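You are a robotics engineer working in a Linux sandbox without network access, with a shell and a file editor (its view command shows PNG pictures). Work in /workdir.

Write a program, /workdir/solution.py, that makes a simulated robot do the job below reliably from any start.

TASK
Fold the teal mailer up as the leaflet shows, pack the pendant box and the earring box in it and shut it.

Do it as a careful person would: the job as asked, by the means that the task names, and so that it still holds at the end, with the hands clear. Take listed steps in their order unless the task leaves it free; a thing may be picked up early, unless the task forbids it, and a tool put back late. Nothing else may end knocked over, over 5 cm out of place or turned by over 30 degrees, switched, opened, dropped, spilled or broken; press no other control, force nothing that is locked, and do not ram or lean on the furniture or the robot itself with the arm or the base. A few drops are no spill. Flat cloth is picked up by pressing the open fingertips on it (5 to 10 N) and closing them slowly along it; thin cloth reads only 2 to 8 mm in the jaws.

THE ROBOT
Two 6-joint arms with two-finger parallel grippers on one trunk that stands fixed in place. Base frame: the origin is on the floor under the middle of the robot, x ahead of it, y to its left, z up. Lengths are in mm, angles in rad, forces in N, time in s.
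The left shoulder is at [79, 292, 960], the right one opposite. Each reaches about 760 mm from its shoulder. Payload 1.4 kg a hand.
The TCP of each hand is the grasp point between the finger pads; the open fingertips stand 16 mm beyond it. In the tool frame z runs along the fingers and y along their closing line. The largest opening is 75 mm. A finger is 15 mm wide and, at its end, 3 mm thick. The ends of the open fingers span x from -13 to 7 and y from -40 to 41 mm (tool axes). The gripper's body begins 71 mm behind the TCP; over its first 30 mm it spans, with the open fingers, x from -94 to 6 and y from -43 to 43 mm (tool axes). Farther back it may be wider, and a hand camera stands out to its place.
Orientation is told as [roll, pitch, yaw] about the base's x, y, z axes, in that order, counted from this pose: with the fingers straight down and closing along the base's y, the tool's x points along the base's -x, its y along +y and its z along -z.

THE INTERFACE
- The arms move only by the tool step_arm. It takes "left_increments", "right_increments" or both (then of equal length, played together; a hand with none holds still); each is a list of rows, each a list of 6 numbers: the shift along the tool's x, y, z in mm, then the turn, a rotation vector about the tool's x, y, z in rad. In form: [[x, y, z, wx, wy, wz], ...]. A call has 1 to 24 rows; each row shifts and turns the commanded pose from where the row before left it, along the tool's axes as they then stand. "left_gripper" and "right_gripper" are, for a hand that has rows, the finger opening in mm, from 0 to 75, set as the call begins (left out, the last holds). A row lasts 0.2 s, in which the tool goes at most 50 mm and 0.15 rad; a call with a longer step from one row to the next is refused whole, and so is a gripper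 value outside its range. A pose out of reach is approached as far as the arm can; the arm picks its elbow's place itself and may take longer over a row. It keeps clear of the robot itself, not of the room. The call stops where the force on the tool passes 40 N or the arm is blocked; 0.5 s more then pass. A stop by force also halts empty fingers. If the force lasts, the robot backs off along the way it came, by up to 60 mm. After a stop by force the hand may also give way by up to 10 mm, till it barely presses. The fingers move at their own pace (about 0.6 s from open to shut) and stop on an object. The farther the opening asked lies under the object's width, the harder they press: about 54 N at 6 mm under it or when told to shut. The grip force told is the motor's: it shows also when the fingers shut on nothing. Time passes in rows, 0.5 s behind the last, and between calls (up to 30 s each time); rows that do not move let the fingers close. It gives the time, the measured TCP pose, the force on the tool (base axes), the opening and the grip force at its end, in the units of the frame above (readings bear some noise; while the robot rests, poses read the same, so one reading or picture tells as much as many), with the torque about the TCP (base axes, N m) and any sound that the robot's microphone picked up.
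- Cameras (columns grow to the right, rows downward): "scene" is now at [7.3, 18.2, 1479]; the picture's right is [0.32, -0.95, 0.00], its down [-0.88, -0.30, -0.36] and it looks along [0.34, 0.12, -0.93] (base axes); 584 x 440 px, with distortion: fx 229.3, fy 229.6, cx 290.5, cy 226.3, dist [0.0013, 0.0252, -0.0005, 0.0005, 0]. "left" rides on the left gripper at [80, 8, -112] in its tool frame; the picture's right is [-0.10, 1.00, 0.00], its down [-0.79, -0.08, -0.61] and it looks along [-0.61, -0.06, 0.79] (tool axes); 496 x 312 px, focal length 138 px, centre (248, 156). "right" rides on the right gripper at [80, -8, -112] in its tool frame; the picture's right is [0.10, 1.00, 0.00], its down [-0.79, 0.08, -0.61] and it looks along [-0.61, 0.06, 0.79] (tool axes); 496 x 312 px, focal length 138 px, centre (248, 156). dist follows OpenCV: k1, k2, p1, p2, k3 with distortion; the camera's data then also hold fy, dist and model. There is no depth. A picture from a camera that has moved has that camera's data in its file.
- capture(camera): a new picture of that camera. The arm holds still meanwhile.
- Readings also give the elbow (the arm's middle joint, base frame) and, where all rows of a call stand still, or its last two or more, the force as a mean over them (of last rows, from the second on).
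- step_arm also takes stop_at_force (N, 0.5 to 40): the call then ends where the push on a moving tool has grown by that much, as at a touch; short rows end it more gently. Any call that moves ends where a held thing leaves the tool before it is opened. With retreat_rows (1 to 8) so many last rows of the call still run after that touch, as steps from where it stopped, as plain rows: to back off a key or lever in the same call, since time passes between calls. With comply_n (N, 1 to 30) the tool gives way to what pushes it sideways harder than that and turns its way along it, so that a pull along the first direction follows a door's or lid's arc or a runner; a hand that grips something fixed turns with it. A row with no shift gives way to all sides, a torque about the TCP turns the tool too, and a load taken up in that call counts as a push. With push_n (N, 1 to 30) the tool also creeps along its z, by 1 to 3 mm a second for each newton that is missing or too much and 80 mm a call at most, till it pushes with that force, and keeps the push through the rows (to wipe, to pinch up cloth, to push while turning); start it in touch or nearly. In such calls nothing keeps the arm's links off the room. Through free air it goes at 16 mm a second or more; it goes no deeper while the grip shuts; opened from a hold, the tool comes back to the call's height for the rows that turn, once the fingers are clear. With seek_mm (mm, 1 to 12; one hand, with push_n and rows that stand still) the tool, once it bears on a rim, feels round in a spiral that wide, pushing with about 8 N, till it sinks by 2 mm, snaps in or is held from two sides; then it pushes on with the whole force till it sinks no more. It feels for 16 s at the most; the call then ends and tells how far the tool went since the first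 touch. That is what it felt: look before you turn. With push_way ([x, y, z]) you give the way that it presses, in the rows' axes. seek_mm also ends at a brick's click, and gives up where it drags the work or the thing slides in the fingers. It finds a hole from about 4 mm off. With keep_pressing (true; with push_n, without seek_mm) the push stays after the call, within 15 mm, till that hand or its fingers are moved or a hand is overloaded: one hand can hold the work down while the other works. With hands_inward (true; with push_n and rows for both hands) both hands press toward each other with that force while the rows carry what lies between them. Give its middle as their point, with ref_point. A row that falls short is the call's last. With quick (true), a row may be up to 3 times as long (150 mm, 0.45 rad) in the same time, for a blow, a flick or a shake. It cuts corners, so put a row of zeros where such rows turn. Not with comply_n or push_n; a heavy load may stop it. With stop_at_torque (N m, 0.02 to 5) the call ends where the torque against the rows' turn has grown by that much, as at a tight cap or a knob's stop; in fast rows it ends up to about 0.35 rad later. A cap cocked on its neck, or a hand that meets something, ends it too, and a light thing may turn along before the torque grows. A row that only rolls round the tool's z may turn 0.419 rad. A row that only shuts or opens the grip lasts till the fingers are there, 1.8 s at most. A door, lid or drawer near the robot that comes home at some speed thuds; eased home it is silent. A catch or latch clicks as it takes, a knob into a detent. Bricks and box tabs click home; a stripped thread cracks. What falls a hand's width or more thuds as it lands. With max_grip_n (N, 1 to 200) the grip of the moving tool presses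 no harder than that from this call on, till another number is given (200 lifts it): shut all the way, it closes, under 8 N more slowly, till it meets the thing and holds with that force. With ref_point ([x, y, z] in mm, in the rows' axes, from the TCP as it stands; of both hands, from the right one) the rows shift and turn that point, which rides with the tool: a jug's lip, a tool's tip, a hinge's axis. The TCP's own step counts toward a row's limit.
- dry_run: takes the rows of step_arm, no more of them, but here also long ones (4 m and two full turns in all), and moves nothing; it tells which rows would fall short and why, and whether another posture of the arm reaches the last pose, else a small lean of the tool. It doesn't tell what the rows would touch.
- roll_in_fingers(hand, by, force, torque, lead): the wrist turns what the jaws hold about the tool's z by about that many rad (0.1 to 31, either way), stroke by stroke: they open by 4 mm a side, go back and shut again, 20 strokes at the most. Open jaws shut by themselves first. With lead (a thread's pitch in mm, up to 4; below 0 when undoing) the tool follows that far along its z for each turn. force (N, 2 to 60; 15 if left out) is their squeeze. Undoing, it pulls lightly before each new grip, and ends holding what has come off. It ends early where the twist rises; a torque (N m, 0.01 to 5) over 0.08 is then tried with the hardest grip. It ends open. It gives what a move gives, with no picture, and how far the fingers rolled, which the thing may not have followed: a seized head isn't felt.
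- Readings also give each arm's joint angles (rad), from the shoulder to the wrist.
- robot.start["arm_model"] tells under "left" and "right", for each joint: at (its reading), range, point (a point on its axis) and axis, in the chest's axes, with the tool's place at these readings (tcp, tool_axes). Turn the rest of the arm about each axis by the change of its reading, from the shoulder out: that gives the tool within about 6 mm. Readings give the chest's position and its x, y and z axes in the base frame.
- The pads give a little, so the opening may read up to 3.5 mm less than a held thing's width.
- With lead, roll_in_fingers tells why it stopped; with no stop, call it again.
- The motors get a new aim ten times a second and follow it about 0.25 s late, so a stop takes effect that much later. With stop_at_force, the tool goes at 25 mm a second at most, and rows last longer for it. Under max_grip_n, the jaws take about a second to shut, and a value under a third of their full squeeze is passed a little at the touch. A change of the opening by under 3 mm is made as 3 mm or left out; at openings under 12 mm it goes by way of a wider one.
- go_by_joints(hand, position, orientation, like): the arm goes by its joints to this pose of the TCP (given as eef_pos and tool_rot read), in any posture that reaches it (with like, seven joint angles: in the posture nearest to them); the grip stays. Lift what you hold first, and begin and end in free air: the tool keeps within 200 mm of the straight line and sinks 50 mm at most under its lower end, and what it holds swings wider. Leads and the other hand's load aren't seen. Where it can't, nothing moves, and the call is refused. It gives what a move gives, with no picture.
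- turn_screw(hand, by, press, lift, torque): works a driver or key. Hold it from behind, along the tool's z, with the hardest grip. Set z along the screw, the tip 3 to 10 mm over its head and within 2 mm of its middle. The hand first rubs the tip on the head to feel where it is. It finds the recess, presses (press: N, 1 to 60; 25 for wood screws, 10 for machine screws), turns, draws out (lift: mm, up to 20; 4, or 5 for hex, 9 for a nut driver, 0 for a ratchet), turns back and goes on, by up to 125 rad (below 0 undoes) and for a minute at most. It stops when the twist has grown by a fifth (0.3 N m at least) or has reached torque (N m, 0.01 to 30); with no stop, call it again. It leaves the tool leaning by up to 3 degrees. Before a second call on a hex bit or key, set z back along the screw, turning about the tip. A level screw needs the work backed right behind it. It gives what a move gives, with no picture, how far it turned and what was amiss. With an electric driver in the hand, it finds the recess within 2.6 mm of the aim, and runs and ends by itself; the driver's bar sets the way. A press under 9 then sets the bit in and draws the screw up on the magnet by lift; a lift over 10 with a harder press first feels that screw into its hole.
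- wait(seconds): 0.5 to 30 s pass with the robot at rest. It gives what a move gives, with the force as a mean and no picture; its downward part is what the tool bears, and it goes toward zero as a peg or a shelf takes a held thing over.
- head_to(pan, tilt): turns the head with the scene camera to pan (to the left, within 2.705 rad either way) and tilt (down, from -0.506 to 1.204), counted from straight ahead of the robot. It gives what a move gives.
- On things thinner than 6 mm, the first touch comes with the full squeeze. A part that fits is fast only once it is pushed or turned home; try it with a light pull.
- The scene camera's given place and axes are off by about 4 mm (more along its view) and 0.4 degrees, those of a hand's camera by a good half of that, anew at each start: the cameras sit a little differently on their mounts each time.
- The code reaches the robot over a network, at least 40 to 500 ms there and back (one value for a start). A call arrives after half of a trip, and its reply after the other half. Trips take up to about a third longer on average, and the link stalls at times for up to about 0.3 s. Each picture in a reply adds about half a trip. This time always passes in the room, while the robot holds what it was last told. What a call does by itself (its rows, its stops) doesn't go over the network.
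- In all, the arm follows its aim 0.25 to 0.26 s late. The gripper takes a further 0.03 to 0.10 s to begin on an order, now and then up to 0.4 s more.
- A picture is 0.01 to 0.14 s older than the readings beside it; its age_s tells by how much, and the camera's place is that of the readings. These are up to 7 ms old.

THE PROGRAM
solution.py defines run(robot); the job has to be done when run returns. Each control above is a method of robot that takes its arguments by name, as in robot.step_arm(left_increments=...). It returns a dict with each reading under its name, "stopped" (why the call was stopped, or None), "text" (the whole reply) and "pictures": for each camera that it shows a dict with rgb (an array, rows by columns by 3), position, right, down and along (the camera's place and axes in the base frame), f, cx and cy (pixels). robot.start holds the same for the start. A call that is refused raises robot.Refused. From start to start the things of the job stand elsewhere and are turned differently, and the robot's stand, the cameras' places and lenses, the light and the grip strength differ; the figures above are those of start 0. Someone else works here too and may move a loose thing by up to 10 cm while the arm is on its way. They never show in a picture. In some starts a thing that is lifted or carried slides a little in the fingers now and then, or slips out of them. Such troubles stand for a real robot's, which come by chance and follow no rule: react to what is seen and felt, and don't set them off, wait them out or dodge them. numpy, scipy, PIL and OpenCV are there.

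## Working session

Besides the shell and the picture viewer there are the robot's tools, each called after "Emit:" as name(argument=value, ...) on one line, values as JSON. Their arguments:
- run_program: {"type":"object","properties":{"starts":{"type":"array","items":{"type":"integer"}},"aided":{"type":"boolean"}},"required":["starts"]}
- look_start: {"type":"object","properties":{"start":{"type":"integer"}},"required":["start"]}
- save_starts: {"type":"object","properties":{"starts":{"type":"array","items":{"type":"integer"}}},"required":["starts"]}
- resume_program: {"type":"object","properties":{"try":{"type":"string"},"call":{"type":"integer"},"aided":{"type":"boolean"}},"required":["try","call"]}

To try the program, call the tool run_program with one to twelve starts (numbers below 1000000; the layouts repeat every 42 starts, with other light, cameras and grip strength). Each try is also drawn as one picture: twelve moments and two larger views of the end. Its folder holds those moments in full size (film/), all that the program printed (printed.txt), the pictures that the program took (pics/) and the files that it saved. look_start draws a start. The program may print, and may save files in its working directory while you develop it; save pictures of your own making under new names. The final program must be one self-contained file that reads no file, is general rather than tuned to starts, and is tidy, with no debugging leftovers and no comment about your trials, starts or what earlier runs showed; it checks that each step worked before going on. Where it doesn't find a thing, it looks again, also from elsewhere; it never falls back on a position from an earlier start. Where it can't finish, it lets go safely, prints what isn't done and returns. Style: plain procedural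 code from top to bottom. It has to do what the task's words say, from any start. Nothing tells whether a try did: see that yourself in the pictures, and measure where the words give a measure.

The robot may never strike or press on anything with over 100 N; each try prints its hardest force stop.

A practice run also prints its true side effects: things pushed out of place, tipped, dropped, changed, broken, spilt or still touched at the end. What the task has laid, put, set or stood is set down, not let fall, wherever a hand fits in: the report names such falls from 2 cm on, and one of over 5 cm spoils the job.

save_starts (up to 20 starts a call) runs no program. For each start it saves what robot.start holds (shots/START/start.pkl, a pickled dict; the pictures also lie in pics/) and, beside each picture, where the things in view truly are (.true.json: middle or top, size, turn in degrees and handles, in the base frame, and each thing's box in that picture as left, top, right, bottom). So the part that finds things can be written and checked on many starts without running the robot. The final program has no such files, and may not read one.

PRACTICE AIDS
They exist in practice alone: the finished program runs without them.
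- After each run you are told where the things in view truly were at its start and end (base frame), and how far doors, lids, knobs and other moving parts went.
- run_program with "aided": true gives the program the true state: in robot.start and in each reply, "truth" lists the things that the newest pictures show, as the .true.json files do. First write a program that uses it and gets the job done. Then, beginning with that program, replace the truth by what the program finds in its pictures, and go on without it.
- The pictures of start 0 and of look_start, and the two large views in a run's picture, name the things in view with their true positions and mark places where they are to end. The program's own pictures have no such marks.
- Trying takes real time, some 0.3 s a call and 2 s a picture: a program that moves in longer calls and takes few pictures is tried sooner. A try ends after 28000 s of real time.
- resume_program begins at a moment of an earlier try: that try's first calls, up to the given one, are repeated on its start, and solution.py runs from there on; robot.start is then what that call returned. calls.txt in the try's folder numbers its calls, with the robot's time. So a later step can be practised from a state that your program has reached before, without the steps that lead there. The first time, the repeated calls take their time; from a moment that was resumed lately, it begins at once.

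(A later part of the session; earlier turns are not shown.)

```bash
cd /workdir; cat main.py
```

```text
from pack import *


# ---------------------------------------------------------------- the job

# Where both hands get at the flat blank, at the tray and at its lid.
FLAT_PLACE, TRAY_PLACE, LID_PLACE = (395, 45, -69), (420, 45, -78), (435, 50, -79)


class Unfinished(Exception):
    """A part of the job that could not be done."""


def begin(robot):
    S.clear()
    S.update(robot=robot, x=np.r_[380, 70, -45, np.zeros(SIZE - 3)], P=np.diag(DOUBT ** 2), edge=np.array([1.0, 0, 0]),
             things={}, load={}, carried={}, hold={}, lost=set(), seat={}, latched=set())
    note(robot.start)
    S['aim'], S['sent'] = dict(S['q']), dict(S['q'])
    S['trail'], S['bias'] = ({hand: np.zeros(6) for hand in HANDS} for _ in range(2))
    S['goal'] = {hand: (where(hand), np.zeros(6)) for hand in HANDS}
    S['opening'] = {hand: 75.0 for hand in HANDS}


def survey():
    """Find the flat blank and what stands round it, and learn where the hands and their cameras truly are."""
    views = []
    for yaw, y in ((-40, 280), (30, 280), (0, 200), (-70, 330)):
        for hand in HANDS:
            travel(hand, pose(stance(yaw * SIDE[hand]), [320, y * SIDE[hand], 1040]), 75)
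        views += pictures()
        if len(views) > 3:
            S['x'] = locate(views, np.r_[380, 70, -45, np.zeros(SIZE - 3)], np.array([260, 300, 180]))
            S['x'] = fit(views, S['x'], S['P'] + np.diag(WANDER ** 2))[0]
            if find_room(views):
                break
    seen = {hand: [] for hand in HANDS}
    for k, spot in enumerate((60, 0, 90)):
        for hand in HANDS:
            seen[hand].append(overlook(hand, apply(mailer(), [-SIDE[hand] * spot, 30 * SIDE[hand], 0]), 170 - 35 * k, seen[hand]))
        close = pictures()
        for view in close[:2] if k == 0 else ():
            part, S['x'][part], S['P'][np.ix_(part, part)] = seat_camera(view)
        estimate(close)
        report(())
    S['x'][PLAY] = 0
    find_room(views)
    S['surveyed'] = S['matched'].sum() > 0.5 * S['seen'].sum() and all(name in S['things'] for name in ITEMS)


def free_place(target):
    """The place nearest to target at which the mailer lies on the table, clear of other things."""
    def judge(figures):
        shapes = shape(dict(zip(('x', 'y', 'yaw'), figures.T)))
        pins = inland(apply(mailer(figures), [(125, 0, 0), (-125, 0, 0), (0, -30, 0)])).min(1)
        return np.minimum(card_room(shapes), 14) + np.minimum(pins - 40, 0) - 0.2 * np.linalg.norm((figures - target) * [1.3, 1, 5], axis=1)

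    return search(np.subtract(target, (70, 90, 15)), np.add(target, (70, 90, 15)), judge, 300, 5, target)[0]


def bring_to(target):
    """Slide the mailer to a good place for the work to come. Tells whether it lay there already."""
    place = free_place(target)
    near = np.linalg.norm((S['x'][:3] - place) * [1, 0.6, 3]) < 25
    if not near:
        slide(place)
    return near


def relocate(judge, target):
    """Slide the mailer to a place round target at which judge gives a clearly better mark. Tells whether there was one."""
    here, mark, best = S['x'][:3].copy(), judge() + 4, None
    for offset in ((0, 0, 0), (0, 0, 12), (-25, 0, 0), (25, 0, 0), (0, 35, 0), (0, -35, 0), (0, 0, -10), (-20, 20, 20)):
        if mark < 4:
            S['x'][:3] = place = free_place(np.add(target, offset))
            there = judge()
            if there > mark and np.linalg.norm((place - here) * [1, 1, 3]) > 15:
                mark, best = there, place
    S['x'][:3] = here
    if best is not None:
        slide(best)
    return best is not None


def work(hand, make_job, place=TRAY_PLACE):
    """Do a fold; where the hands cannot get at it, slide the mailer to a better place first."""
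    if not fold(hand, make_job, 0):
        relocate(lambda: ease(hand, make_job()), place)
        if not fold(hand, make_job, 12):
            raise Trouble('the hands cannot get at the ' + make_job()['panel'])


def lift(name, place=FLAT_PLACE):
    def plan():
        return max((plan_lever(hand, name) for hand in HANDS), key=lambda plan: plan[0])

    mark, hand, figures = plan()
    debug('plan lever', name, mark)
    if mark < 4 and relocate(lambda: plan()[0] - 4, place):
        mark, hand, figures = plan()
    if mark < -12:
        raise Trouble('no hand can get at the ' + name)
    lever(name, hand, figures)


def raise_front():
    if angle('front wall') < 17 and S.setdefault('levered', []).count('front wall') < 3 or angle('front wall') < 12:
        S['levered'].append('front wall')
        lift('front wall')
    else:
        work('right', front_job, FLAT_PLACE)


def raise_back():
    if angle('back wall') > 30:
        work('left', back_job, FLAT_PLACE)
    elif angle('left lid wing') < 12 and angle('back wall') < 12:
        lift('left lid wing')
    else:
        work('left', scoop_job, FLAT_PLACE)


def flatten(side):
    """A lid wing that stands forward would catch the side wall as it is rolled."""
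    S['working'] = [side + ' lid wing']
    stage('flatten the %s lid wing' % side, lambda: angle(side + ' lid wing') < 7, lambda: work(side, lambda: flatten_job(side), FLAT_PLACE), 3, lambda: True)


def fold_ears(side, least):
    def fold_ear(name):
        wall = BLANK[name][0]
        work(side, lambda: upright_job(wall, side) if angle(wall) < 58 else ear_job(name))

    for name in (side + ' back ear', side + ' front ear'):
        set_crease(name, least, lambda: fold_ear(name), 6, 66)


def ears_in(side):
    """Look from above whether both ears of this side stand clear of its wall."""
    ears = [side + ' back ear', side + ' front ear']
    overlook(side, apply(mailer(), [-105 * SIDE[side], 0, 30]), 125)
    look(*ears)
    return min(map(angle, ears)) >= 66


def roll_side(side):
    """Roll a side wall over the ears; first set right what has sprung back or been knocked."""
    flatten(side)
    if angle(side + ' outer wall') > 36:
        for wall in ('back wall', 'front wall'):
            if angle(wall) < 80 and not rolled(other(side)):
                work(side, lambda: upright_job(wall, side))
        work(side, lambda: bite_job(side))
    elif angle(side + ' outer wall') < 12 and raised(side + ' inner wall') < 9:
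        lift(side + ' inner wall', TRAY_PLACE)
    elif ears_in(side):
        work(side, lambda: side_job(side))
    else:
        fold_ears(side, 70)


def fold_flaps(tuck, wings):
    set_crease('tuck flap', tuck, lambda: work('left', tuck_job, LID_PLACE), 4, 38)
    for side in HANDS:
        set_crease(side + ' lid wing', wings, lambda: work(side, lambda: wing_job(side), LID_PLACE), 5, 70)


def shut_lid():
    if angle('lid') > 55 and angle('tuck flap') > 88:
        work('left', home_job)
    elif angle('lid') > 25:
        work('left', tuck_job, LID_PLACE)
    else:
        fold_flaps(42, 72)
        work('right', shut_job, LID_PLACE)


def back_off(hand):
    """Take a hand off whatever it touches, wherever it has stopped."""
    S['hold'].pop(hand, None)
    T, width = where(hand), S['reply'][hand + '_width']
    if hand not in S['load'] and S['reply'][hand + '_grasp_force'] > 4 and width > 1.5:
        move(hand, T, grip=min(width + 16, 75), max_grip_n=200, rest=1)
    if np.linalg.norm((T - home(hand))[:3, 3]) > 25:
        try:
            move(hand, shift(0, 0, 45) @ T if hand in S['load'] else shift(0, 0, 15) @ T @ shift(0, 0, -35), speed=12)
        except Trouble:
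            S['lost'].add(hand)


def recover():
    """After a mishap, take the hands off and see anew how things stand."""
    lost = [name for name, (hand, _) in S['carried'].items() if abs(S['reply'][hand + '_width'] - 2 * ITEMS[name][1] - 1) > 7]
    for name in lost:
        release(name)
    for hand in sorted(HANDS, key=lambda hand: hand in S['hold']):
        back_off(hand)
    look()
    for hand in HANDS:
        if hand not in S['load']:
            overlook(hand, apply(mailer(), [-60 * SIDE[hand], 30, 40]), 170)
    look(*S['working'])
    for name in lost:
        seek(name, S['things'][name][0][:2, 3], 150)


def stage(what, done, step, tries, enough=None):
    """Repeat a step till it has done its work."""
    for _ in range(tries):
        if done():
            return
        try:
            if S.pop('upset', False):
                recover()
            if not done():
                step()
        except (Trouble, S['robot'].Refused, np.linalg.LinAlgError) as trouble:
            print('While trying to %s: %s.' % (what, trouble))
            S['upset'] = True
    if not (enough or done)():
        raise Unfinished(what)


def set_crease(name, least, step, tries=4, enough=None):
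    S['working'] = [name]
    stage('fold the ' + name, lambda: raised(name) >= least, step, tries, lambda: raised(name) >= (enough or least))


def fold_tray():
    S['working'] = []
    stage('slide the blank within reach', lambda: S.get('placed'), lambda: S.update(placed=bring_to(FLAT_PLACE)), 3, lambda: True)
    for name in ('right inner wall', 'left inner wall', 'left lid wing'):
        set_crease(name, 13, lambda: lift(name), 8, 10)
    for least in (82, 66):
        set_crease('front wall', least, raise_front, 14, min(least, 76))
        set_crease('back wall', least, raise_back, 10, min(least, 76))
    flatten('left')
    stage('slide the tray within reach', lambda: S.get('turned'), lambda: S.update(turned=bring_to(TRAY_PLACE)), 3, lambda: True)
    for side in HANDS:
        fold_ears(side, 78)
    for side in HANDS:
        S['working'] = [side + ' outer wall']
        stage('roll the %s wall' % side, lambda: rolled(side), lambda: roll_side(side), 10)


def pack_boxes():
    def find_both():
        park('left')
        for name in ITEMS:
            seek(name, S['things'][name][0][:2, 3], 70)
        S['found'] = True

    S['working'] = []
    stage('find the boxes', lambda: S.get('found'), find_both, 3)
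    stage('pack the boxes', lambda: not S['carried'] and all(map(in_tray, ITEMS)), pack_step, 20)
    for name in ITEMS:
        S['things'].pop(name, None)


def shut_mailer():
    fold_flaps(46, 80)
    S['working'] = ['lid', 'tuck flap']
    stage('shut the lid', lambda: angle('lid') > 85, shut_lid, 8)


def withdraw():
    for name in list(S['carried']):
        put(name)
    for hand in HANDS:
        park(hand)
    S['withdrawn'] = True


def run(robot):
    begin(robot)
    try:
        S['working'] = []
        stage('find the mailer and the boxes', lambda: S.get('surveyed'), survey, 3)
        fold_tray()
        pack_boxes()
        shut_mailer()
        print('The mailer is folded, packed and shut.')
    except Unfinished as what:
        print('Not done: could not %s, nor go on to the steps after it.' % what)
    stage('take the hands clear', lambda: S.get('withdrawn'), withdraw, 4, lambda: True)
```

```bash
cd /workdir; sed -n 1,420p ops.py
```

```text
from things import *


# ---------------------------------------------------------------- holding and sliding the card

FINGERTIP = np.array([(x, y, 0) for x in (-6, 6) for y in (-2.6, 2.6)])
ELASTIC = 14.5  # degrees that a crease bends before it takes a set
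SIDE_WALLS = family('left outer wall') + family('right outer wall') + [name for name in NAMES if 'ear' in name]
STRIP = {'left': ((-150, -30), (-106, 30)), 'right': ((106, -30), (150, 30))}
CLAMP, PROP = ((-90, -55), (90, -48)), ((-90, 52), (90, 70))
PIN, FORK_OPEN = 44, 32  # the openings of fingers that pin the card, and that slip over its edge
SET = 0.625  # the share of a further bend that stays


def short(n): return ''.join(w[0] for w in n.split())


def look(*loose, by=HANDS, otherwise=None):
    estimate(pictures((*by, 'scene')), loose, otherwise)
    report(loose)


def look_again(hand):
    """With a hand about to touch the card: correct the estimate, and make sure that the card is still where it was."""
    before = S['x'][:3].copy()
    look(by=[hand])
    if np.linalg.norm((S['x'][:3] - before) * [1, 1, 2]) > 25:
        raise Trouble('the mailer has been moved')


def lead(R, direction):
    """How far the fingertips stand out from their middle in this direction."""
    return (FINGERTIP @ np.swapaxes(R[..., :3, :3], -1, -2) * np.asarray(direction)[..., None, :]).sum(-1).max(-1)


def set_after(bent):
    """Where a crease comes to rest after it was bent so far."""
    return SET * (bent - ELASTIC)


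def pause(seconds):
    drive({hand: S['aim'][hand] for hand in HANDS}, rest=int(5 * seconds))


def home(hand):
    return pose(stance(-35 * SIDE[hand]), [300, 320 * SIDE[hand], 970])


def let_go(hand):
    """Take a holding hand off the card."""
    if S['hold'].pop(hand, None) is not None:
        clamped = S['opening'][hand] == 0
        move(hand, S['goal'][hand][0], speed=20, grip=24 if clamped else None, max_grip_n=200)
        move(hand, shift(0, 0, 14) @ S['goal'][hand][0] @ shift(0, 0, -35 if clamped else -20), speed=25)


def park(hand):
    let_go(hand)
    if np.linalg.norm((S['goal'][hand][0] - home(hand))[:3, 3]) > 5:
        travel(hand, home(hand))


def approach(hand, path, opening):
    """Bring a hand to the start of a path; the other goes home if it is idle and stands in the way."""
    let_go(hand)
    if other(hand) not in S['hold'] and arm_gap(hand, joints_for(hand, path), S['q'][other(hand)]).min() < 30:
        park(other(hand))
    travel(hand, path[0], opening)


def overlook(hand, point, away=130, unlike=()):
    """Point the open hand at a place, in a stance unlike those given."""
    R = stances(2500, 50)
    paths = pose(R, point - away * R[:, :3, 2])[:, None]
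    cost = sum((3 * np.exp(np.trace(T[:3, :3].T @ R[:, :3, :3], axis1=1, axis2=2) - 2) for T in unlike), 2 * R[:, 2, 2])
    approach(hand, paths[rate(hand, paths, 75, None, cost, S['q'][other(hand)], ()).argmax()], 75)
    return where(hand)


def lying():
    """The panels that lie flat on the table."""
    return [name for name, frame in zip(NAMES, panels(shape({'tilt': 0}))) if frame[2, 2] > 0.996 and frame[2, 3] < TABLE + 8]


def rolled(side):
    return side in S['latched']


def perch(side):
    """The stretch of a rolled wall's top on which the mailer can be pinned."""
    return (-93 * SIDE[side], -22), (-93 * SIDE[side], 22)


def pin_paths(contacts, shapes):
    """The half open fingers come down to these poses in the mailer's frame and stay there through these shapes."""
    contact = mailer(shapes) @ contacts[:, None]
    return np.concatenate([shift(0, 0, 14) @ contact[:, :1] @ shift(0, 0, -15), contact], 1)


def plan_pin(hand, spots, shapes, beside=None, apart=None, loads=None):
    """The best way to pin the card within spots (low, high), clear of these shapes and of the other arm's joints meanwhile.
    loads are places and forces in the mailer's frame that are not to turn it."""
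    shapes, flat, high = np.vstack([shape(), shapes]), lying(), spots in map(perch, HANDS)
    beside = None if beside is None else np.vstack([beside[:1], beside[:1], beside])

    def contacts(figures):
        yaw = 180 * np.round(figures[:, 0] / 180) if high else figures[:, 0]
        R = stance(yaw, yaw, figures[:, 1])
        return pose(R, np.c_[figures[:, 2:], 2 * CARD + (63 + 0 * yaw if high else lead(R, [0, 0, -1]))])

    def judge(figures):
        paths, spot = pin_paths(contacts(figures), shapes), np.c_[figures[:, 2:], 0 * figures[:, 0]]
        tips = apply(contacts(figures), [[0, -PIN / 2, 0], [0, PIN / 2, 0]])
        inside = np.max([depth_in(name, apply(inv(FLAT[INDEX[name]]), tips)) for name in flat], 0).min(1)
        cost = 0.05 * np.abs(figures[:, 1]) + (0.5 * np.maximum(np.abs(figures[:, 1]) - 22, 0) if high else np.maximum(11 - inside, 0))
        cost += np.maximum(20 + PIN / 2 - inland(paths[..., :3, 3]).min(1), 0)
        if apart is None:
            cost += 0.03 * np.abs(figures[:, 2:] - np.mean(spots, 0)).sum(1)
        else:
            cost += 0.15 * np.maximum(200 - np.linalg.norm(figures[:, 2:] - apart, axis=1), 0)
        if loads is not None:
            cost += 0.03 * np.maximum(np.abs(np.cross(loads[0] - spot[:, None], loads[1])[..., 2]).max(1) - 240, 0)
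        return rate(hand, paths, PIN, np.vstack([shape(), shapes]), cost, beside, SIDE_WALLS if high else flat)

    figures, mark = search([-220, -50, *spots[0]], [220, 50, *spots[1]], judge, 200 if high else 800, 3 if high else 6)
    return mark, contacts(figures[None])[0]


def bed(hand, contact, force):
    """Press both fingertips down at this pose. Gives the pose at the height and slant at which they truly bear."""
    for asked in (min(force, 9), force, force):
        move(hand, contact, [0, 0, -asked], speed=6)
        felt = where(hand)
        slant = unit(np.cross(contact[:3, 1], [0, 0, 1])) * (felt[2, 1] - contact[2, 1])
        contact = pose(twist([0, 0, 0, *slant]) @ contact, [*contact[:2, 3], felt[2, 3] + 0.04 * asked])
    return contact


def pin(hand, place, force):
    """Pin the card with two fingertips at this pose in its frame."""
    approach(hand, pin_paths(place[None], shape()[None])[0], PIN)
    look_again(hand)
    contact = mailer() @ place
    settle(hand, shift(0, 0, 6) @ contact, tries=1)
    move(hand, contact, speed=6)
    felt = bed(hand, contact, force)
    move(hand, felt, [0, 0, -force], speed=6)
    debug('pin', hand, described(where(hand)), S['reply'][hand + '_force'], 'dz %.1f roll %.1f' % (felt[2, 3] - contact[2, 3], 57 * (felt[2, 1] - contact[2, 1])))
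    if felt[2, 3] < contact[2, 3] - 10:
        raise Trouble('the %s hand missed the card' % hand)
    S['hold'][hand] = place
    S['x'][19:22] = 0


def plan_clamp(hand, shapes, beside=None):
    """The best way to take the front wall between the fingers, clear of these shapes and of the other arm's joints meanwhile."""
    shapes = np.vstack([shape(), shape(), shapes])
    beside = None if beside is None else np.vstack([beside[:1], beside[:1], beside])

    def contacts(figures):
        way, slant, along = figures.T
        local = shift(63, along) @ turn(2, slant) @ shift(-30) @ turn(1, -90) @ turn(2, 90 * np.sign(way))
        return inv(mailer()) @ panel('front wall') @ local

    def judge(figures):
        paths = mailer(shapes) @ contacts(figures)[:, None]
        paths[:, 0] = paths[:, 0] @ shift(0, 0, -48)
        cost = 0.03 * np.abs(figures[:, 1]) + 0.3 * np.maximum(26 - np.abs(figures[:, 2]), 0) + 0.02 * (65 + SIDE[hand] * figures[:, 2])
        return rate(hand, paths, 24, shapes, cost, beside, ['front wall'])

    figures, mark = search([-1, -45, -65], [1, 45, 65], judge, 200, 4)
    return mark, contacts(figures[None])[0]


def clamp(hand, place):
    """Hold the finished tray by its front wall."""
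    approach(hand, np.array([mailer() @ place @ shift(0, 0, -48), mailer() @ place]), 24)
    look_again(hand)
    contact = mailer() @ place
    settle(hand, contact @ shift(0, 0, -40))
    move(hand, contact, speed=10)
    move(hand, contact, grip=0, max_grip_n=40, rest=5)
    S['hold'][hand] = place
    debug('clamp', hand, described(where(hand)), S['reply'][hand + '_force'], S['reply'][hand + '_width'], S['reply'][hand + '_grasp_force'])
    if not 0.8 < S['reply'][hand + '_width'] < 6:
        raise Trouble('the %s hand missed the front wall' % hand)


def plan_prop(hand, shapes, beside=None):
    """The best way to set the shut fingers behind the back wall, clear of these shapes and of the other arm's joints meanwhile."""
    job = dict(panel='back wall', bends={'tilt': np.zeros(2)})
    shapes = np.vstack([shape(), shapes])
    beside = None if beside is None else np.vstack([beside[:1], beside])

    def contacts(figures):
        return push_paths(job, np.c_[figures[:, :3], np.zeros((len(figures), 7)), figures[:, 3:]])

    def judge(figures):
        paths, flank = contacts(figures)
        cost = 0.6 * np.maximum(flank.max(1) - 2, 0) + 0.1 * np.abs(figures[:, 3]) + 0.1 * (102 - figures[:, 4])
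        return rate(hand, paths[:, np.minimum(np.arange(len(shapes)), 1)], 0, shapes, cost, beside, ['back wall'])

    figures, mark = search([-180, -180, 0, -55, 75], [180, 180, 80, 55, 102], judge, 1500, 8)
    return mark, inv(mailer()) @ contacts(figures[None])[0][0, 1]


def prop(hand, place):
    """Keep the tray from sliding backward."""
    approach(hand, np.array([mailer() @ shift(0, 14) @ place, mailer() @ place]), 0)
    look_again(hand)
    settle(hand, mailer() @ shift(0, 8) @ place)
    move(hand, mailer() @ shift(0, -2) @ place, speed=5)
    S['hold'][hand] = place
    debug('prop', hand, described(where(hand)))


HOLDS = {CLAMP: (plan_clamp, clamp), PROP: (plan_prop, prop)}


def still_holds(hand, places, shapes):
    """Whether this hand already holds the mailer in one of these places, clear of these shapes."""
    if hand not in S['hold']:
        return False
    spot, q = S['hold'][hand][:2, 3], joints_for(hand, mailer(shapes) @ S['hold'][hand])
    there = any((np.abs(np.clip(spot, *spots) - spot) < 8).all() for spots in places)
    return there and room(hand, q, S['opening'][hand], shapes, NAMES) > 2


def toward(target, count=5, start=None):
    x = np.linspace(S['x'][:3] if start is None else start, target, count, axis=-2)
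    return shape({'x': x[..., 0], 'y': x[..., 1], 'yaw': x[..., 2]})


def way_to(target, count=150):
    """A place to pass on the way to target (x, y, yaw), such that the card keeps off other things, and the room that leaves."""
    start = S['x'][:3]
    vias = start + RANDOM.uniform(0, 1, (count, 1)) * (target - start) + RANDOM.normal(0, [35, 35, 10], (count, 3))
    vias[0] = (start + target) / 2
    runs = np.concatenate([toward(vias), toward(target, start=vias)], 1)
    gone = np.cumsum(np.linalg.norm(np.diff(runs[..., :3], axis=1) * [1, 1, 3], axis=2), 1)
    rooms = card_room(runs)
    wanted = np.minimum(rooms[:, :1] + 0.25 * gone, rooms[:, -1:] + 0.25 * (gone[:, -1:] - gone))
    free = (rooms[:, 1:] - np.minimum(wanted, 35)).min(1)
    best = np.argmax(np.minimum(free, 0) - 0.05 * gone[:, -1])
    return vias[best], free[best]


def resting(hand):
    """The pose aimed at, moved sideways to where the hand has come to rest."""
    return pose(S['goal'][hand][0], [*where(hand)[:2, 3], S['goal'][hand][0][2, 3]])


def haul(target):
    """Draw the finished tray to another place (x, y, yaw) by its front wall."""
    mark, place, hand = max(((*plan_clamp(hand, toward(target)), hand) for hand in HANDS), key=lambda plan: plan[0])
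    if mark < -12:
        raise Trouble('no hand can draw the tray')
    park(other(hand))
    clamp(hand, place)
    move(hand, mailer(toward(target)) @ place, speed=10)
    S['x'][:3] = target
    look('x', 'y', 'yaw')


def slide(target, weight=9):
    """Slide the card to another place (x, y, yaw) under both hands."""
    if all(map(rolled, HANDS)):
        return haul(target)
    via, free = way_to(target)
    run = np.vstack([toward(via, 3), toward(target, 3, via)[1:]])
    spots = {hand: perch(hand) if rolled(hand) else ((-150, -105), (150, 205)) for hand in HANDS}
    first, right = plan_pin('right', spots['right'], run, apart=(-70, 40))
    second, left = plan_pin('left', spots['left'], run, joints_for('right', pin_paths(right[None], run)[0, 1:]), right[:2, 3])
    debug('slide', target, via, free, first, second)
    if min(first, second) < -12:
        raise Trouble('the hands cannot slide the mailer')
    let_go('left')
    pin('right', right, weight)
    pin('left', left, weight)
    for place in (via, target, target, target):
        paths = {}
        for hand in HANDS:
            track = mailer(toward(place)) @ inv(mailer()) @ resting(hand)
            pull = 0.4 * weight * unit(np.gradient(track[:, :3, 3], axis=0)) - [0, 0, weight]
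            paths[hand] = aim_along(hand, track, pull)
        drive(paths, speed=14)
        S['x'][:3] = place
        look('x', 'y', 'yaw')
        if np.linalg.norm((S['x'][:3] - target) * [1, 1, 3]) < 15:
            break
    for hand in HANDS:
        move(hand, resting(hand), [0, 0, -weight], speed=8)
    for hand in HANDS:
        let_go(hand)


# ---------------------------------------------------------------- lifting a flat flap

# For each flap that is lifted by a lever: how far out its edge lies, and the stretches of that edge where it may be gripped.
EDGES = {'front wall': (62.5, [(-74, -26), (26, 74)]), 'left lid wing': (54, [(-11, -4)]),
         'left inner wall': (67.7, [(-36, -27), (27, 36)]), 'right inner wall': (67.7, [(-36, -27), (27, 36)])}


def raised(name):
    """The angle of a flap; a wall top and its inner wall count as one."""
    return angle(name) + (angle(name.replace('inner wall', 'wall top')) if 'inner' in name else 0)


def lever_paths(name, figures):
    """The open hand comes down astride a flap and rolls over its inner fingertip. Gives the paths and the flap's angles."""
    length, stretches = EDGES[name]
    hinged = name.replace('inner wall', 'wall top')
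    F, first, span = panel(hinged, shape({hinged: 0, 'tilt': 0})), max(raised(name), 0), min(length + 13, 74)
    along, way, pitch, late, to = figures.T
    along, way = np.interp(along, np.sort(np.r_[0:len(stretches), 1:len(stretches) + 1]), np.ravel(stretches)), np.sign(way)
    bent = np.radians(np.linspace(first, to, 7, axis=1))
    x, z = length * np.cos(bent) + CARD * np.sin(bent) + span - length, length * np.sin(bent) - CARD * np.cos(bent) - CARD
    deep = z[:, :1] + 2 * CARD
    width = np.sqrt(x * x + z * z - deep * deep)
    roll = np.degrees(np.arctan2(z, x) - np.arctan2(deep, width))
    pitch = pitch[:, None] + (late - pitch)[:, None] * np.linspace(0, 1, 7) ** 2
    inner = F @ shift(length - span, along[:, None], CARD + 6 * np.abs(np.sin(np.radians(pitch))))
    arc = inner @ turn(1, -roll) @ shift(width / 2) @ turn(0, pitch) @ stance(90 * way)[:, None]
    outer = shift(0, -way * span / 2, 0)
    touch = arc[:, 0] @ outer @ turn(0, -4 * way) @ inv(outer)
    landing = shift(*(7 * F[:3, 0])) @ touch
    return np.concatenate([np.stack([shift(0, 0, 25) @ landing, landing, touch], 1), arc], 1), outer[:, :3, 3], np.degrees(bent)


def plan_lever(hand, name):
    first = max(raised(name), 0)
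    most = 50 if first < 6 else 60

    def judge(figures):
        paths, outer, bent = lever_paths(name, figures)
        along, way, pitch, late, to = figures.T
        cost = 0.3 * np.abs(pitch) + 0.1 * np.abs(late) + 0.3 * (most - to) + np.abs(along % 1 - 0.5)
        cost += np.maximum(14 - inland((paths[:, 1] @ shift(*outer.T))[:, :3, 3]), 0)
        shapes = shape({name: bent[np.argmax(to), [0, 0, 0, *range(7)]] - first + angle(name), 'tilt': 0})
        return rate(hand, paths, 2 * abs(outer[0, 1]) + 1, shapes, cost)

    figures, mark = search((0, -1, -6, -30, min(first + 30, 50)), (len(EDGES[name][1]), 1, 6, 30, most), judge, 300, 5)
    return mark, hand, figures


def lever(name, hand, figures, weight=22):
    """Lift a flat flap with one hand: one fingertip pins the card down inside the crease,
    the other grips the flap's edge, and the hand rolls over the first."""
    path, outer, bent = (part[0] for part in lever_paths(name, figures[None]))
    span, down = 2 * abs(outer[1]), np.array([0, 0, -weight])
    approach(hand, path, span + 1)
    look_again(hand)
    path, outer, bent = (part[0] for part in lever_paths(name, figures[None]))
    above, landing, touch, arc = *path[:3], path[3:]
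    inward = unit((touch - landing)[:3, 3])
    settle(hand, shift(0, 0, 7) @ landing)
    move(hand, shift(0, 0, -5) @ landing, speed=4)
    level = shift(0, 0, apply(where(hand) - landing, outer)[2] + 0.6)
    move(hand, [level @ landing, shift(*(3 * inward)) @ level @ touch], speed=4)
    off = (where(hand) - level @ touch)[:3, 3]
    felt = bed(hand, shift(*off[:2]) @ level @ arc[0], weight)
    slant = 57 * (felt[2, 1] - arc[0][2, 1]) * np.sign(outer[1])
    risen = apply(felt - level @ landing, outer)[2]
    arc = felt @ inv(arc[0]) @ arc
    for grip in EDGES[name][0] - 7 * ('inner' in name) + np.array([3.5, 0.4, -2.7]):
        move(hand, arc[0], bearing(arc[0], -0.7 * outer, down), grip=grip, max_grip_n=20, speed=3)
        if S['reply'][hand + '_grasp_force'] > 7:
            break
    widths = [S['reply'][hand + '_width'], S['reply'][hand + '_grasp_force']]
    loads = np.array([bearing(T, -outer, share * down + inward) for T, share in zip(arc, (1, 1, 1, 1, 0.9, 0.75, 0.6))])
    for part in (slice(1, 4), slice(4, 7)):
        move(hand, arc[part], loads[part], speed=6)
        widths += [S['reply'][hand + '_width'], S['reply'][hand + '_grasp_force']]
    debug('lever', hand, short(name), 'to%d level %.1f slant %.1f risen %.1f' % (bent[-1], level[2, 3], slant, risen), off @ mailer()[:3, :3], np.array(widths))
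    move(hand, shift(0, 0, 5) @ arc[-1], grip=span + 1, max_grip_n=200, speed=12)
    move(hand, shift(0, 0, 20) @ arc[-1] @ shift(0, 0, -25), speed=20)
    rest = max(set_after(bent[-1] - 4), bent[0])
    S['x'][SLOT[name]] += rest - bent[0]
    look(name, by=[hand])


# ---------------------------------------------------------------- bending creases by pushing
# A job tells the panel to push, the spots on the flat blank where to push it and where to pin the mailer meanwhile,
# the run of the creases' angles (the first is the one to be set) and the force that they take.

def spun(R, vectors):
    """Stances turned about the room's axes by rotation vectors in degrees."""
    turns = Rotation.from_rotvec(np.radians(vectors).reshape(-1, 3)).as_matrix().reshape(vectors.shape[:-1] + (3, 3))
    return pose(turns @ R[..., :3, :3], np.zeros(3))


def push_paths(job, figures):
    """Paths that lead the shut fingers against a panel's outer face through the job's shapes, from a place clear of it.
    Also gives how much nearer than their tips the fingers come to the panel farther back."""
    name, f = job['panel'], figures[:, None]
    frames = panel(name, shape(job['bends']))
    t = np.linspace(0, 1, len(frames))[:, None]
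    spin = np.degrees(Rotation.from_matrix(frames[1:, :3, :3] @ np.swapaxes(frames[:-1, :3, :3], 1, 2)).as_rotvec())
    spin = np.cumsum(np.vstack([np.zeros(3), spin]), 0)
    R = spun(stance(f[..., 0], f[..., 1], f[..., 2]), f[..., 3:4] * spin + f[..., 4:7] * t + f[..., 7:10] * 4 * t * (1 - t))
    spots = f[..., 10:12] + np.minimum(job.get('soon', 1) * t, 1) * job.get('inward', (0, 0))
    spots = apply(inv(FLAT[INDEX[name]]), np.concatenate([spots, 0 * spots[..., :1]], -1))
    local = inv(frames) @ pose(R, (frames @ shift(spots[..., 0], spots[..., 1]))[..., :3, 3])
    balls = hand_balls(0)[:42]
    centres = apply(local, balls[:, :3])
    outside = np.maximum(-depth_in(name, centres), 0) * (np.arange(len(balls)) >= 6) * (not job.get('wide'))
    depth = np.where(outside < balls[:, 3], centres[..., 2] + CARD + np.sqrt(np.maximum(balls[:, 3] ** 2 - outside ** 2, 0)), 0)
    paths = frames @ shift(0, 0, -depth.max(-1)) @ local
    entry = mailer()[:3, :3] @ job['entry'] if 'entry' in job else -12 * frames[0, :3, 2]
    paths = np.concatenate([shift(*entry) @ paths[:, :1], paths], 1)
    sunk = np.maximum(TABLE + 1 - 3 * paths[..., 2, 2] + lead(paths, [0, 0, -1]) - paths[..., 2, 3], 0)
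    paths[..., 2, 3] += sunk
    return paths, np.maximum((depth - 0.1 * balls[:, 2]).max(-1) - depth[..., :6].max(-1), sunk[:, 1:])


def push_forces(job):
    """The forces along a push: against the panel, and along it toward its crease."""
    frames = panel(job['panel'], shape(job['bends']))
    step = np.arange(len(frames))[:, None]
    normal, inward = (np.reshape(job.get(key, 0), (-1, 1)) for key in ('force', 'snug'))
```

```bash
cd /workdir; sed -n 421,820p ops.py
```

```text
    return normal * frames[:, :3, 2] * (step > 0) - inward * frames[:, :3, 0]


def plan_push(hand, job, beside=None, seed=None):
    """The best way for the shut fingers to do a job: its mark, its figures and its path through the job's shapes."""
    shapes = np.vstack([shape({'tilt': 0}), shape(job['bends'])])
    low, high = np.sort(job['spots'], 0)

    def judge(figures):
        paths, flank = push_paths(job, figures)
        cost = 0.6 * np.maximum(flank.max(1) - job.get('flank', 6), 0) + 0.01 * np.abs(figures[:, 4:10]).sum(1)
        cost += 0.03 * np.abs(figures[:, 10:] - (low + high) / 2).sum(1)
        if 'under' in job:
            back = -paths[:, 1, :3, 2] @ mailer()[:3, :3]
            cost += 0.6 * np.maximum(np.degrees(np.arctan2(back[:, 2], back[:, :2] @ unit(job['entry'][:2]))) - job['under'], 0)
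            cost += 2 * np.maximum(lead(paths[:, 1], [0, 0, 1]) - 3.2, 0)
        return rate(hand, paths, 0, shapes, cost, beside, family(job['panel']))

    figures, mark = search([-270, -270, 0, 0, *[-40] * 3, *[-20] * 3, *low], [180, 180, 88, 1, *[40] * 3, *[20] * 3, *high], judge, 2500, 12, seed)
    return mark, figures, push_paths(job, figures[None])[0][0, 1:]


def press(hand, make_job, figures):
    """Lead a panel through the job's shapes with the shut fingers. Gives the job, the path and the panel's normals."""
    path = push_paths(make_job(), figures[None])[0][0]
    approach(hand, np.vstack([shift(0, 0, max(TABLE + 15 - path[0, 2, 3], 0)) @ path[:1], path]), 0)
    look_again(hand)
    job = make_job()
    entry, *path = push_paths(job, figures[None])[0][0]
    path, normals, forces = np.array(path), panel(job['panel'], shape(job['bends']))[:, :3, 2], push_forces(job)
    debug('push', hand, described(path[0]), described(path[(len(path) - 1) // 2]), described(path[-1]))
    settle(hand, shift(0, 0, 3) @ entry)
    move(hand, [entry, path[0]], speed=7)
    entered = described(where(hand))
    held, weight = S['goal'][other(hand)]
    for steps in np.array_split(np.arange(len(path)), job.get('parts', 2)):
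        braced = weight[:3] - forces[steps] * [0.8, 0.8, 0] * (other(hand) in S['hold'])
        drive({hand: aim_along(hand, path[steps], forces[steps]), other(hand): aim_along(other(hand), [held] * len(steps), braced)},
              speed=job.get('speed', 10))
        entered += described(where(hand))
        if 'parts' in job: peek(hand, job['panel'])
    for force in job.get('stamp', ()):
        move(hand, path[-1], force * normals[-1], speed=6, rest=3)
    debug('   got', entered, S['reply'][hand + '_force'])
    peek(hand, next(iter(job['bends'])))
    return job, path, normals, (held, weight)


def push(hand, make_job, figures):
    """Overbend a crease, and let it come back to rest."""
    job, path, normals, holding = press(hand, make_job, figures)
    crease, bent = next(iter(job['bends'].items()))
    rest = max(set_after(min(bent[-1], 156)), angle(crease))
    pause(1)
    steps = np.arange(len(bent) - 2, max(np.searchsorted(bent, rest - 4) - 2, -1), -1)
    easing = job['force'] * normals[steps] * np.maximum(bent[steps, None] - rest, 0) / (bent[-1] - rest)
    drive({hand: aim_along(hand, path[steps], easing), other(hand): aim_along(other(hand), *holding)}, speed=10)
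    move(hand, shift(*(-6 * normals[steps[-1]])) @ path[steps[-1]] @ shift(0, 0, -15), speed=20)
    S['x'][SLOT[crease]] = rest
    look(crease, *[name for name in family(crease)[1:] if 'ear' in name])


def stroke(hand, make_job, figures):
    """Push the lid to where it stays by itself."""
    job, path, normals, holding = press(hand, make_job, figures)
    clear = shift(*(-12 * normals[-1])) @ path[-1]
    drive({hand: aim_along(hand, clear), other(hand): aim_along(other(hand), *holding)}, speed=4)
    move(hand, clear @ shift(0, 0, -30), speed=15)
    S['x'][:22] = shape(job['bends'])[-1]
    look(otherwise=SPRUNG)


def fork_paths(job, figures):
    """Paths on which the nearly shut fingers slip over a panel's edge, turn with it and come off again.
    Also gives how deep the panel sits between them."""
    frames = panel(job['panel'], shape(job['bends']))
    way, first, last, out, along = figures.T[:, :, None]
    slant = first + (last - first) * np.linspace(0, 1, len(frames))
    local = shift(out, along) @ turn(2, slant) @ turn(1, -90) @ turn(2, 90 * np.sign(way))
    lines = BORDER[INDEX[job['panel']]]
    depth = (-(local[..., :2, 3] @ lines[:, :2].T + lines[:, 2]) / np.maximum(-local[..., :2, 2] @ lines[:, :2].T, 0.01)).min(-1)
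    paths = frames @ local
    clear = paths @ shift(0, 0, -depth - 16)
    return np.concatenate([clear[:, :1], paths, clear[:, -1:]], 1), depth


def plan_fork(hand, job, beside=None, seed=None):
    shapes = shape(job['bends'])

    def judge(figures):
        paths, depth = fork_paths(job, figures)
        cost = 0.6 * np.maximum(np.abs(depth - 29).max(1) - 3, 0) + 0.03 * np.abs(figures[:, 1] - figures[:, 2]) + 0.01 * np.abs(figures[:, 1])
        marks = rate(hand, paths[:, 1:-1], 3, shapes, cost, beside, [job['panel']])
        good = marks > -999
        ends = rate(hand, paths[good][:, [0, 1, -2, -1]], FORK_OPEN, shapes[[0, 0, -1, -1]], cost[good], beside, [job['panel']], False)
        marks[good] = np.minimum(marks[good], ends)
        return marks

    figures, mark = search([-1, -110, -110, 20, -job['width']], [1, 110, 110, 36, job['width']], judge, 4000, 9, seed)
    return mark, figures, fork_paths(job, figures[None])[0][0, 1:-1]


def fork(hand, make_job, figures):
    """Bend a crease with its panel held lightly between the fingers."""
    approach(hand, fork_paths(make_job(), figures[None])[0][0], FORK_OPEN)
    look_again(hand)
    job = make_job()
    entry, *path, out = fork_paths(job, figures[None])[0][0]
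    debug('fork', hand, figures, described(path[0]), described(path[-1]))
    settle(hand, entry)
    move(hand, path[0], speed=10)
    move(hand, path[0], grip=0, max_grip_n=12, rest=5)
    if S['reply'][hand + '_width'] < 0.8:
        raise Trouble('the %s hand missed the %s' % (hand, job['panel']))
    move(hand, path[1:-2], speed=10, rest=5)
    debug('   got', described(where(hand)), described(path[-3]), S['reply'][hand + '_force'], S['reply'][hand + '_width'], S['reply'][hand + '_grasp_force'])
    peek(hand, job['panel'])
    move(hand, path[-2:], speed=10)
    move(hand, path[-1], grip=FORK_OPEN, max_grip_n=200)
    move(hand, out, speed=12)
    S['x'][:22] = shape(job['bends'])[-1]
    look(*[name for name in job['bends'] if name != 'tilt'])


def plan_fold(hand, job, attempts=3):
    """Work for this hand and a hold by the other that keep clear of each other: by how much they beat a fair mark, the hold, the work."""
    def holding(path):
        beside = None if path is None else joints_for(hand, path)
        if not job['pins']:
            return 99, None
        if job['pins'][0] in HOLDS:
            return HOLDS[job['pins'][0]][0](other(hand), shape(job['bends']), beside)
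        loads = ((inv(mailer()) @ path)[:, :3, 3], push_forces(job) @ mailer()[:3, :3]) if 'force' in job else None
        return max((plan_pin(other(hand), spots, shape(job['bends']), beside, loads=loads) for spots in job['pins']), key=lambda plan: plan[0])

    plan, fair, found = job.get('how', PUSH)[0], job.get('fair', 2), []
    for attempt in range(attempts):
        hold_first = job['pins'] == [CLAMP] and attempt == 0
        mark, figures, path = (99, None, None) if hold_first else plan(hand, job)
        held, place = holding(path)
        if not hold_first:
            found.append((min(mark, held) - fair, place, figures))
        if hold_first or held < min(mark, 5):
            mark, figures, path = plan(hand, job, joints_for(other(hand), mailer() @ place), figures)
            held, place = holding(path)
            found.append((min(mark, held) - fair, place, figures))
        debug('plan', hand, job['panel'], 'work %.0f pin %.0f' % (mark, held))
        if max(mark for mark, *_ in found) > 0:
            break
    return max(found, key=lambda plan: plan[0])


def ease(hand, job):
    free = card_room(shape(job['bends'])).min()
    return free if free < 0 else plan_fold(hand, job, 1)[0]


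def fold(hand, make_job, leeway):
    """One hand pins the mailer, the other does the job. Tells whether they could, with so much less than a fair mark."""
    helper, job, mark = other(hand), make_job(), -99
    plan, act = job.get('how', PUSH)
    fair = job.get('fair', 2)
    if card_room(shape(job['bends'])).min() < -leeway:
        return False
    if still_holds(helper, job['pins'], shape(job['bends'])):
        mark, figures, _ = plan(hand, job, S['q'][helper])
        debug('plan', hand, job['panel'], 'work %.0f, same pin' % mark)
    if mark < fair + 2:
        mark, place, figures = plan_fold(hand, job)
        if mark < -leeway:
            return False
        let_go(hand)
        if not job['pins']:
            park(helper)
        elif job['pins'][0] in HOLDS:
            HOLDS[job['pins'][0]][1](helper, place)
        else:
            pin(helper, place, 16 if place[2, 3] > 30 else 20)
        figures = plan(hand, make_job(), S['q'][helper], figures)[1]
    act(hand, make_job, figures)
    return True


PUSH, STROKE, FORK = (plan_push, push), (plan_push, stroke), (plan_fork, fork)


def run_to(crease, most, least=-70, count=8, early=0):
    return {crease: np.linspace(max(angle(crease) - early, least), most, count), 'tilt': np.zeros(count)}


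def riding(name, count=8):
    """The angles of a flap that rides on the fingers while they scoop under it."""
    return {name: np.linspace(max(angle(name), 42), max(angle(name), 30), count)}


def scoop_job(most=96):
    return dict(panel='lid', bends=run_to('back wall', most, 4) | riding('left lid wing'), spots=[(-98, 162), (-92, 176)], force=1.3,
                inward=(20, 0), soon=3.5, entry=(-52, 0, 0), under=33, pins=[((-20, -30), (74, 30))])


def back_job(most=156):
    return dict(panel='lid', bends=run_to('back wall', most), spots=[(-66, 120), (30, 130)], inward=(0, -18), wide=True, force=1.6,
                stamp=(8, 16), pins=[STRIP['right']])


def front_job(most=158):
    job = dict(panel='front wall', bends=run_to('front wall', most, count=10), force=2.2, stamp=(8, 18), pins=[((-60, 0), (60, 24))])
    if angle('front wall') > 45:
        return job | dict(spots=[(24, -99), (70, -95)], entry=(0, -12, -4))
    return job | dict(bends=run_to('front wall', most, 8, 10, 4), spots=[(24, -109), (60, -109)], inward=(0, 7), soon=2.5, flank=10,
                      entry=(0, -17, 6), under=60, snug=1.3 * (np.arange(10) < 3))


def upright_job(wall, side):
    y = 1 if 'back' in wall else -1
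    return dict(panel=wall, bends=run_to(wall, 94, count=4), spots=[(-75, 90 * y), (75, 96 * y)], force=1.0, pins=[STRIP[other(side)]])


def across(side):
    """Where to pin the mailer for work on this side."""
    return [perch(other(side)) if rolled(other(side)) else ((35 * SIDE[side] - 35, -30), (35 * SIDE[side] + 35, 25))]


def wing_job(side, most=160):
    x, wing = -SIDE[side], side + ' lid wing'
    return dict(panel=wing, bends=run_to(wing, most) | {'lid': angle('lid') + np.array([0, 5, 6, 4, 1, -3, -6, -8])},
                spots=[(114 * x, 148), (117 * x, 156)], inward=(3 * x, 6), force=1.9, flank=2, pins=[CLAMP])


def there_and_back(crease, most, rest):
    return {crease: np.r_[np.linspace(angle(crease), most, 5), (most + rest) / 2, rest], 'tilt': np.zeros(7)}


def flatten_job(side, most=-29):
    wing = side + ' lid wing'
    return dict(how=FORK, panel=wing, bends=there_and_back(wing, most, -6), width=25, pins=[STRIP[other(side)]] * (not rolled(other(side))) + across(side))


def tuck_job(most=108, lean=-20):
    """The lid is leaned back meanwhile, which brings the whole turn within the wrist's range."""
    lid = np.interp(np.arange(7), [0, 4, 6], [angle('lid'), lean, -5])
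    return dict(how=FORK, panel='tuck flap', bends=there_and_back('tuck flap', most, 56) | {'lid': lid}, width=58, pins=[CLAMP])


def ear_job(name, most=156):
    x, y = -SIDE[name.split()[0]], 1 if 'back' in name else -1
    return dict(panel=name, bends=run_to(name, most, count=9), spots=[(120 * x, 65 * y), (127 * x, 72 * y)], force=1.0, flank=1,
                pins=across(name.split()[0]))


def side_job(side):
    x, outer, most = -SIDE[side], side + ' outer wall', 91
    job = dict(panel=outer, force=2.0, pins=across(side))
    if angle(outer) > 30:
        return job | dict(bends=run_to(outer, most), spots=[(136 * x, -25), (144 * x, 25)])
    return job | dict(bends=run_to(outer, most, 5) | riding(side + ' inner wall'), spots=[(172 * x, -25), (177 * x, 25)], inward=(-32 * x, 0), entry=(62 * x, 0, 0), under=35)


# ---------------------------------------------------------------- rolling a side wall

# Step by step: the opening, the angles of outer wall, wall top and inner wall, and where the fingertip is on the inner wall.
BITE = np.array([[60, 0, 0, 0, 40, 16], [60, 0, 0, 0, 40, 5], [60, 75, 6, 28, 40, 5], [60, 90, 17, 42, 40, 4], [56, 90, 45, 42, 42, 3],
                 [53, 90, 70, 42, 46, 3], [48, 90, 94, 42, 51, 2], [37, 90, 96, 54, 52, 2], [26, 90, 92, 72, 53, 2], [10.5, 90, 82, 98, 52, 2]])


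def bite_paths(job, figures):
    """The open fingers lay the inner wall over with one tip and come down astride the outer wall."""
    x = -SIDE[job['panel'].split()[0]]
    way, ahead, y, swing, roll = figures.T[:, :, None]
    early = np.array([1, 1, 1, 1, 0.6, 0.3, 0, 0, 0, 0])
    R = mailer() @ turn(1, x * roll * early) @ turn(2, swing * early) @ turn(0, ahead) @ stance(90 * np.sign(way))
    tips = (panel(job['panel'], shape(job['bends'])) @ shift(BITE[:, 4], x * y, -BITE[:, 5]))[..., :3, 3]
    return pose(R, tips - R[..., :3, 1] * np.sign(way)[..., None] * x * BITE[:, :1] / 2)


def plan_bite(hand, job, beside=None, seed=None):
    shapes = shape(job['bends'])

    def judge(figures):
        paths = bite_paths(job, figures)
        cost = 0.1 * np.abs(figures[:, 1:] - [10, 0, 0, 38]).sum(1)
        return np.min([rate(hand, paths[:, part], BITE[part[1], 0], shapes[part], cost, beside, SIDE_WALLS) for part in ([0, 2, 3], [4, 5], [6, 7, 8])], 0)

    figures, mark = search([-1, -30, -22, -20, 25], [1, 45, 22, 20, 50], judge, 300, 7, seed)
    return mark, figures, bite_paths(job, figures[None])[0]


def bite(hand, make_job, figures):
    """Roll a side wall over the ears, till its tab sits in the slot."""
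    approach(hand, bite_paths(make_job(), figures[None])[0], BITE[0, 0])
    look_again(hand)
    job = make_job()
    path, names = bite_paths(job, figures[None])[0], list(job['bends'])
    debug('bite', hand, figures)
    settle(hand, path[0])
    move(hand, path[1:4], speed=8)
    peek(hand, names[2])
    for T, opening in zip(path[4:-1], BITE[4:-1, 0]):
        move(hand, T, speed=8, grip=opening, max_grip_n=15)
    peek(hand, names[2])
    S['clicked'] = False
    for force in (22, 45):
        move(hand, path[-1], grip=0, max_grip_n=force, speed=3, rest=8)
        debug('squeezed', S['reply'][hand + '_width'], S['reply'][hand + '_grasp_force'], described(where(hand)), S['reply'][hand + '_force'])
        peek(hand, names[2])
        if S['reply'][hand + '_width'] < 10.5:
            break
    held = pose(path[-1], where(hand)[:3, 3])
    for roll in (7, -3, 9, -4, 9):
        move(hand, pose(mailer() @ turn(1, roll * SIDE[hand]) @ inv(mailer()) @ held, held[:3, 3]), [0, 0, -17], grip=0, max_grip_n=15, speed=3, rest=3)
        debug('seating', S['reply'][hand + '_width'], S['reply'][hand + '_grasp_force'], described(where(hand)), S['reply'][hand + '_force'])
        peek(hand, names[2])
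        if S['clicked']:
            break
    move(hand, held, speed=6)
    move(hand, held, grip=34, max_grip_n=200)
    move(hand, held @ shift(0, 0, -75), speed=12)
    S['x'][:22] = shape(dict(zip(names + ['front wall', 'back wall'], (90, 81, 99, 89, 89))))
    if not S['clicked']:
        look(otherwise=dict(zip(names, (51, 53, 55))))
    if angle(names[0]) > 80 and raised(names[2]) > 165:
        S['latched'].add(hand)
        look()


def bite_job(side):
    bends = {name: np.maximum(BITE[:, 1 + k], min(angle(name), 90)) for k, name in enumerate(family(side + ' outer wall'))}
    return dict(how=(plan_bite, bite), panel=side + ' inner wall', bends=bends, fair=-10,
                pins=[perch(other(side)) if rolled(other(side)) else STRIP[other(side)]])


# ---------------------------------------------------------------- shutting the lid

# Step by step: the angles of lid and tuck flap, then how far along and how far off the flap and the lid the two fingertips are.
SHUT = np.array([[0, 55, 42, 14, 125, 24], [0, 55, 42, 2, 115, 20], [14, 66, 42, 0, 100, 14], [21, 85, 42, 0, 84, 7], [24, 103, 41, 0, 72, 0],
                 [36, 116, 38, 0, 72, 0], [50, 122, 36, 0, 72, 0], [65, 116, 33, 0, 72, 0], [74, 106, 20, 9, 70, 0], [82, 98, 9, 13, 68, 0],
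                 [91, 90, -4, 14, 66, 0]])
SPRUNG = {'lid': 45, 'tuck flap': 55}


def shut_paths(job, figures):
    """The open fingers come down astride the crease of the tuck flap: one bends the flap in, the other presses the lid.
    Also gives the openings."""
    way, pitch, late, x, roll, swing = figures.T[:, :, None]
    early = np.clip((7 - np.arange(len(SHUT))) / 3, 0, 1)
    front, rear = ((inv(mailer()) @ panel(name, shape(job['bends'])) @ shift(SHUT[:, k], 0, -CARD - SHUT[:, k + 1]))[:, :3, 3]
                   for k, name in ((2, 'tuck flap'), (4, 'lid')))
    opening = np.linalg.norm(rear - front, axis=1)
    roll = np.degrees(np.arcsin((rear - front)[:, 2] / opening)) + roll * np.clip((4 - np.arange(len(SHUT))) / 2, 0, 1)
    R = turn(2, swing * early) @ turn(0, roll) @ turn(1, late + (pitch - late) * early) @ stance(90 + 90 * np.sign(way))
    middle = front + R[..., :3, 1] * -np.sign(way)[..., None] * opening[:, None] / 2 + x[..., None] * [1, 0, 0]
    middle[..., 2] += 6 * np.abs(R[..., 2, 0])
    return mailer() @ pose(R, middle), opening


def plan_shut(hand, job, beside=None, seed=None):
    shapes = shape(job['bends'])

    def judge(figures):
        (paths, opening), cost = shut_paths(job, figures), 0.05 * np.abs(figures[:, 1:] - [0, 0, 0, 10, 0]).sum(1)
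        return np.min([rate(hand, paths[:, part], opening[part[0]], shapes[part], cost, beside, ['lid', 'tuck flap', 'front wall'])
                       for part in ([0, 1, 2, 3], [4, 5, 6, 7], [8, 9, 10])], 0)

    figures, mark = search([-1, -50, -50, -30, 0, -12], [1, 50, 50, 30, 36, 12], judge, 500, 7, seed)
    return mark, figures, shut_paths(job, figures[None])[0][0]


def shut(hand, make_job, figures):
    """Lead the tuck flap in behind the front wall and press the lid home."""
    approach(hand, shut_paths(make_job(), figures[None])[0][0], 58)
    look_again(hand)
    job = make_job()
    (path,), openings = shut_paths(job, figures[None])
    debug('shut', hand, figures)
    settle(hand, path[0])
    along = -panel('lid', shape(job['bends']))[:, :3, 0]
    for T, row, opening, way, bend, press in zip(path[1:], SHUT[1:], openings[1:], along[1:], [0, 0.4, 1.1, 1.8, 2.2, 2.3, 1.9, 0, 0, 0], [0, 0, 0, 0, 1, 1.5, 2, 4, 4.5, 8]):
        force = bend * way - [0, 0, press]
        drive({hand: aim_along(hand, T, force), other(hand): aim_along(other(hand), S['goal'][other(hand)][0], force * [-0.7, -0.7, 0])}, speed=6, **{hand + '_gripper': float(opening)})
        S['opening'][hand] = opening
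        debug('shutting', row[:2], S['reply'][hand + '_width'], described(where(hand)), described(T))
        peek(hand, 'tuck flap')
    pause(2)
    move(hand, shift(0, 0, 30) @ path[-1], speed=8)
    S['x'][:22] = shape({'lid': 90, 'tuck flap': 90})
    look(otherwise=SPRUNG)


def shut_job():
    bends = {name: np.r_[np.maximum(SHUT[:7, k], angle(name)), SHUT[7:, k]] for k, name in enumerate(('lid', 'tuck flap'))}
    bends['tuck flap'][:2] = angle('tuck flap')
    return dict(how=(plan_shut, shut), panel='tuck flap', bends=bends, pins=[PROP])


def home_job():
    lid = np.linspace(min(angle('lid'), 85), 91, 4)
    bends = {'lid': lid, 'tuck flap': np.interp(lid, [55, 70, 91], [107, 103, 89]), 'tilt': 0 * lid}
    return dict(how=STROKE, panel='lid', bends=bends, spots=[(-25, 190), (25, 200)], force=1.5, flank=0, speed=5, stamp=(4, 8), pins=[])
```

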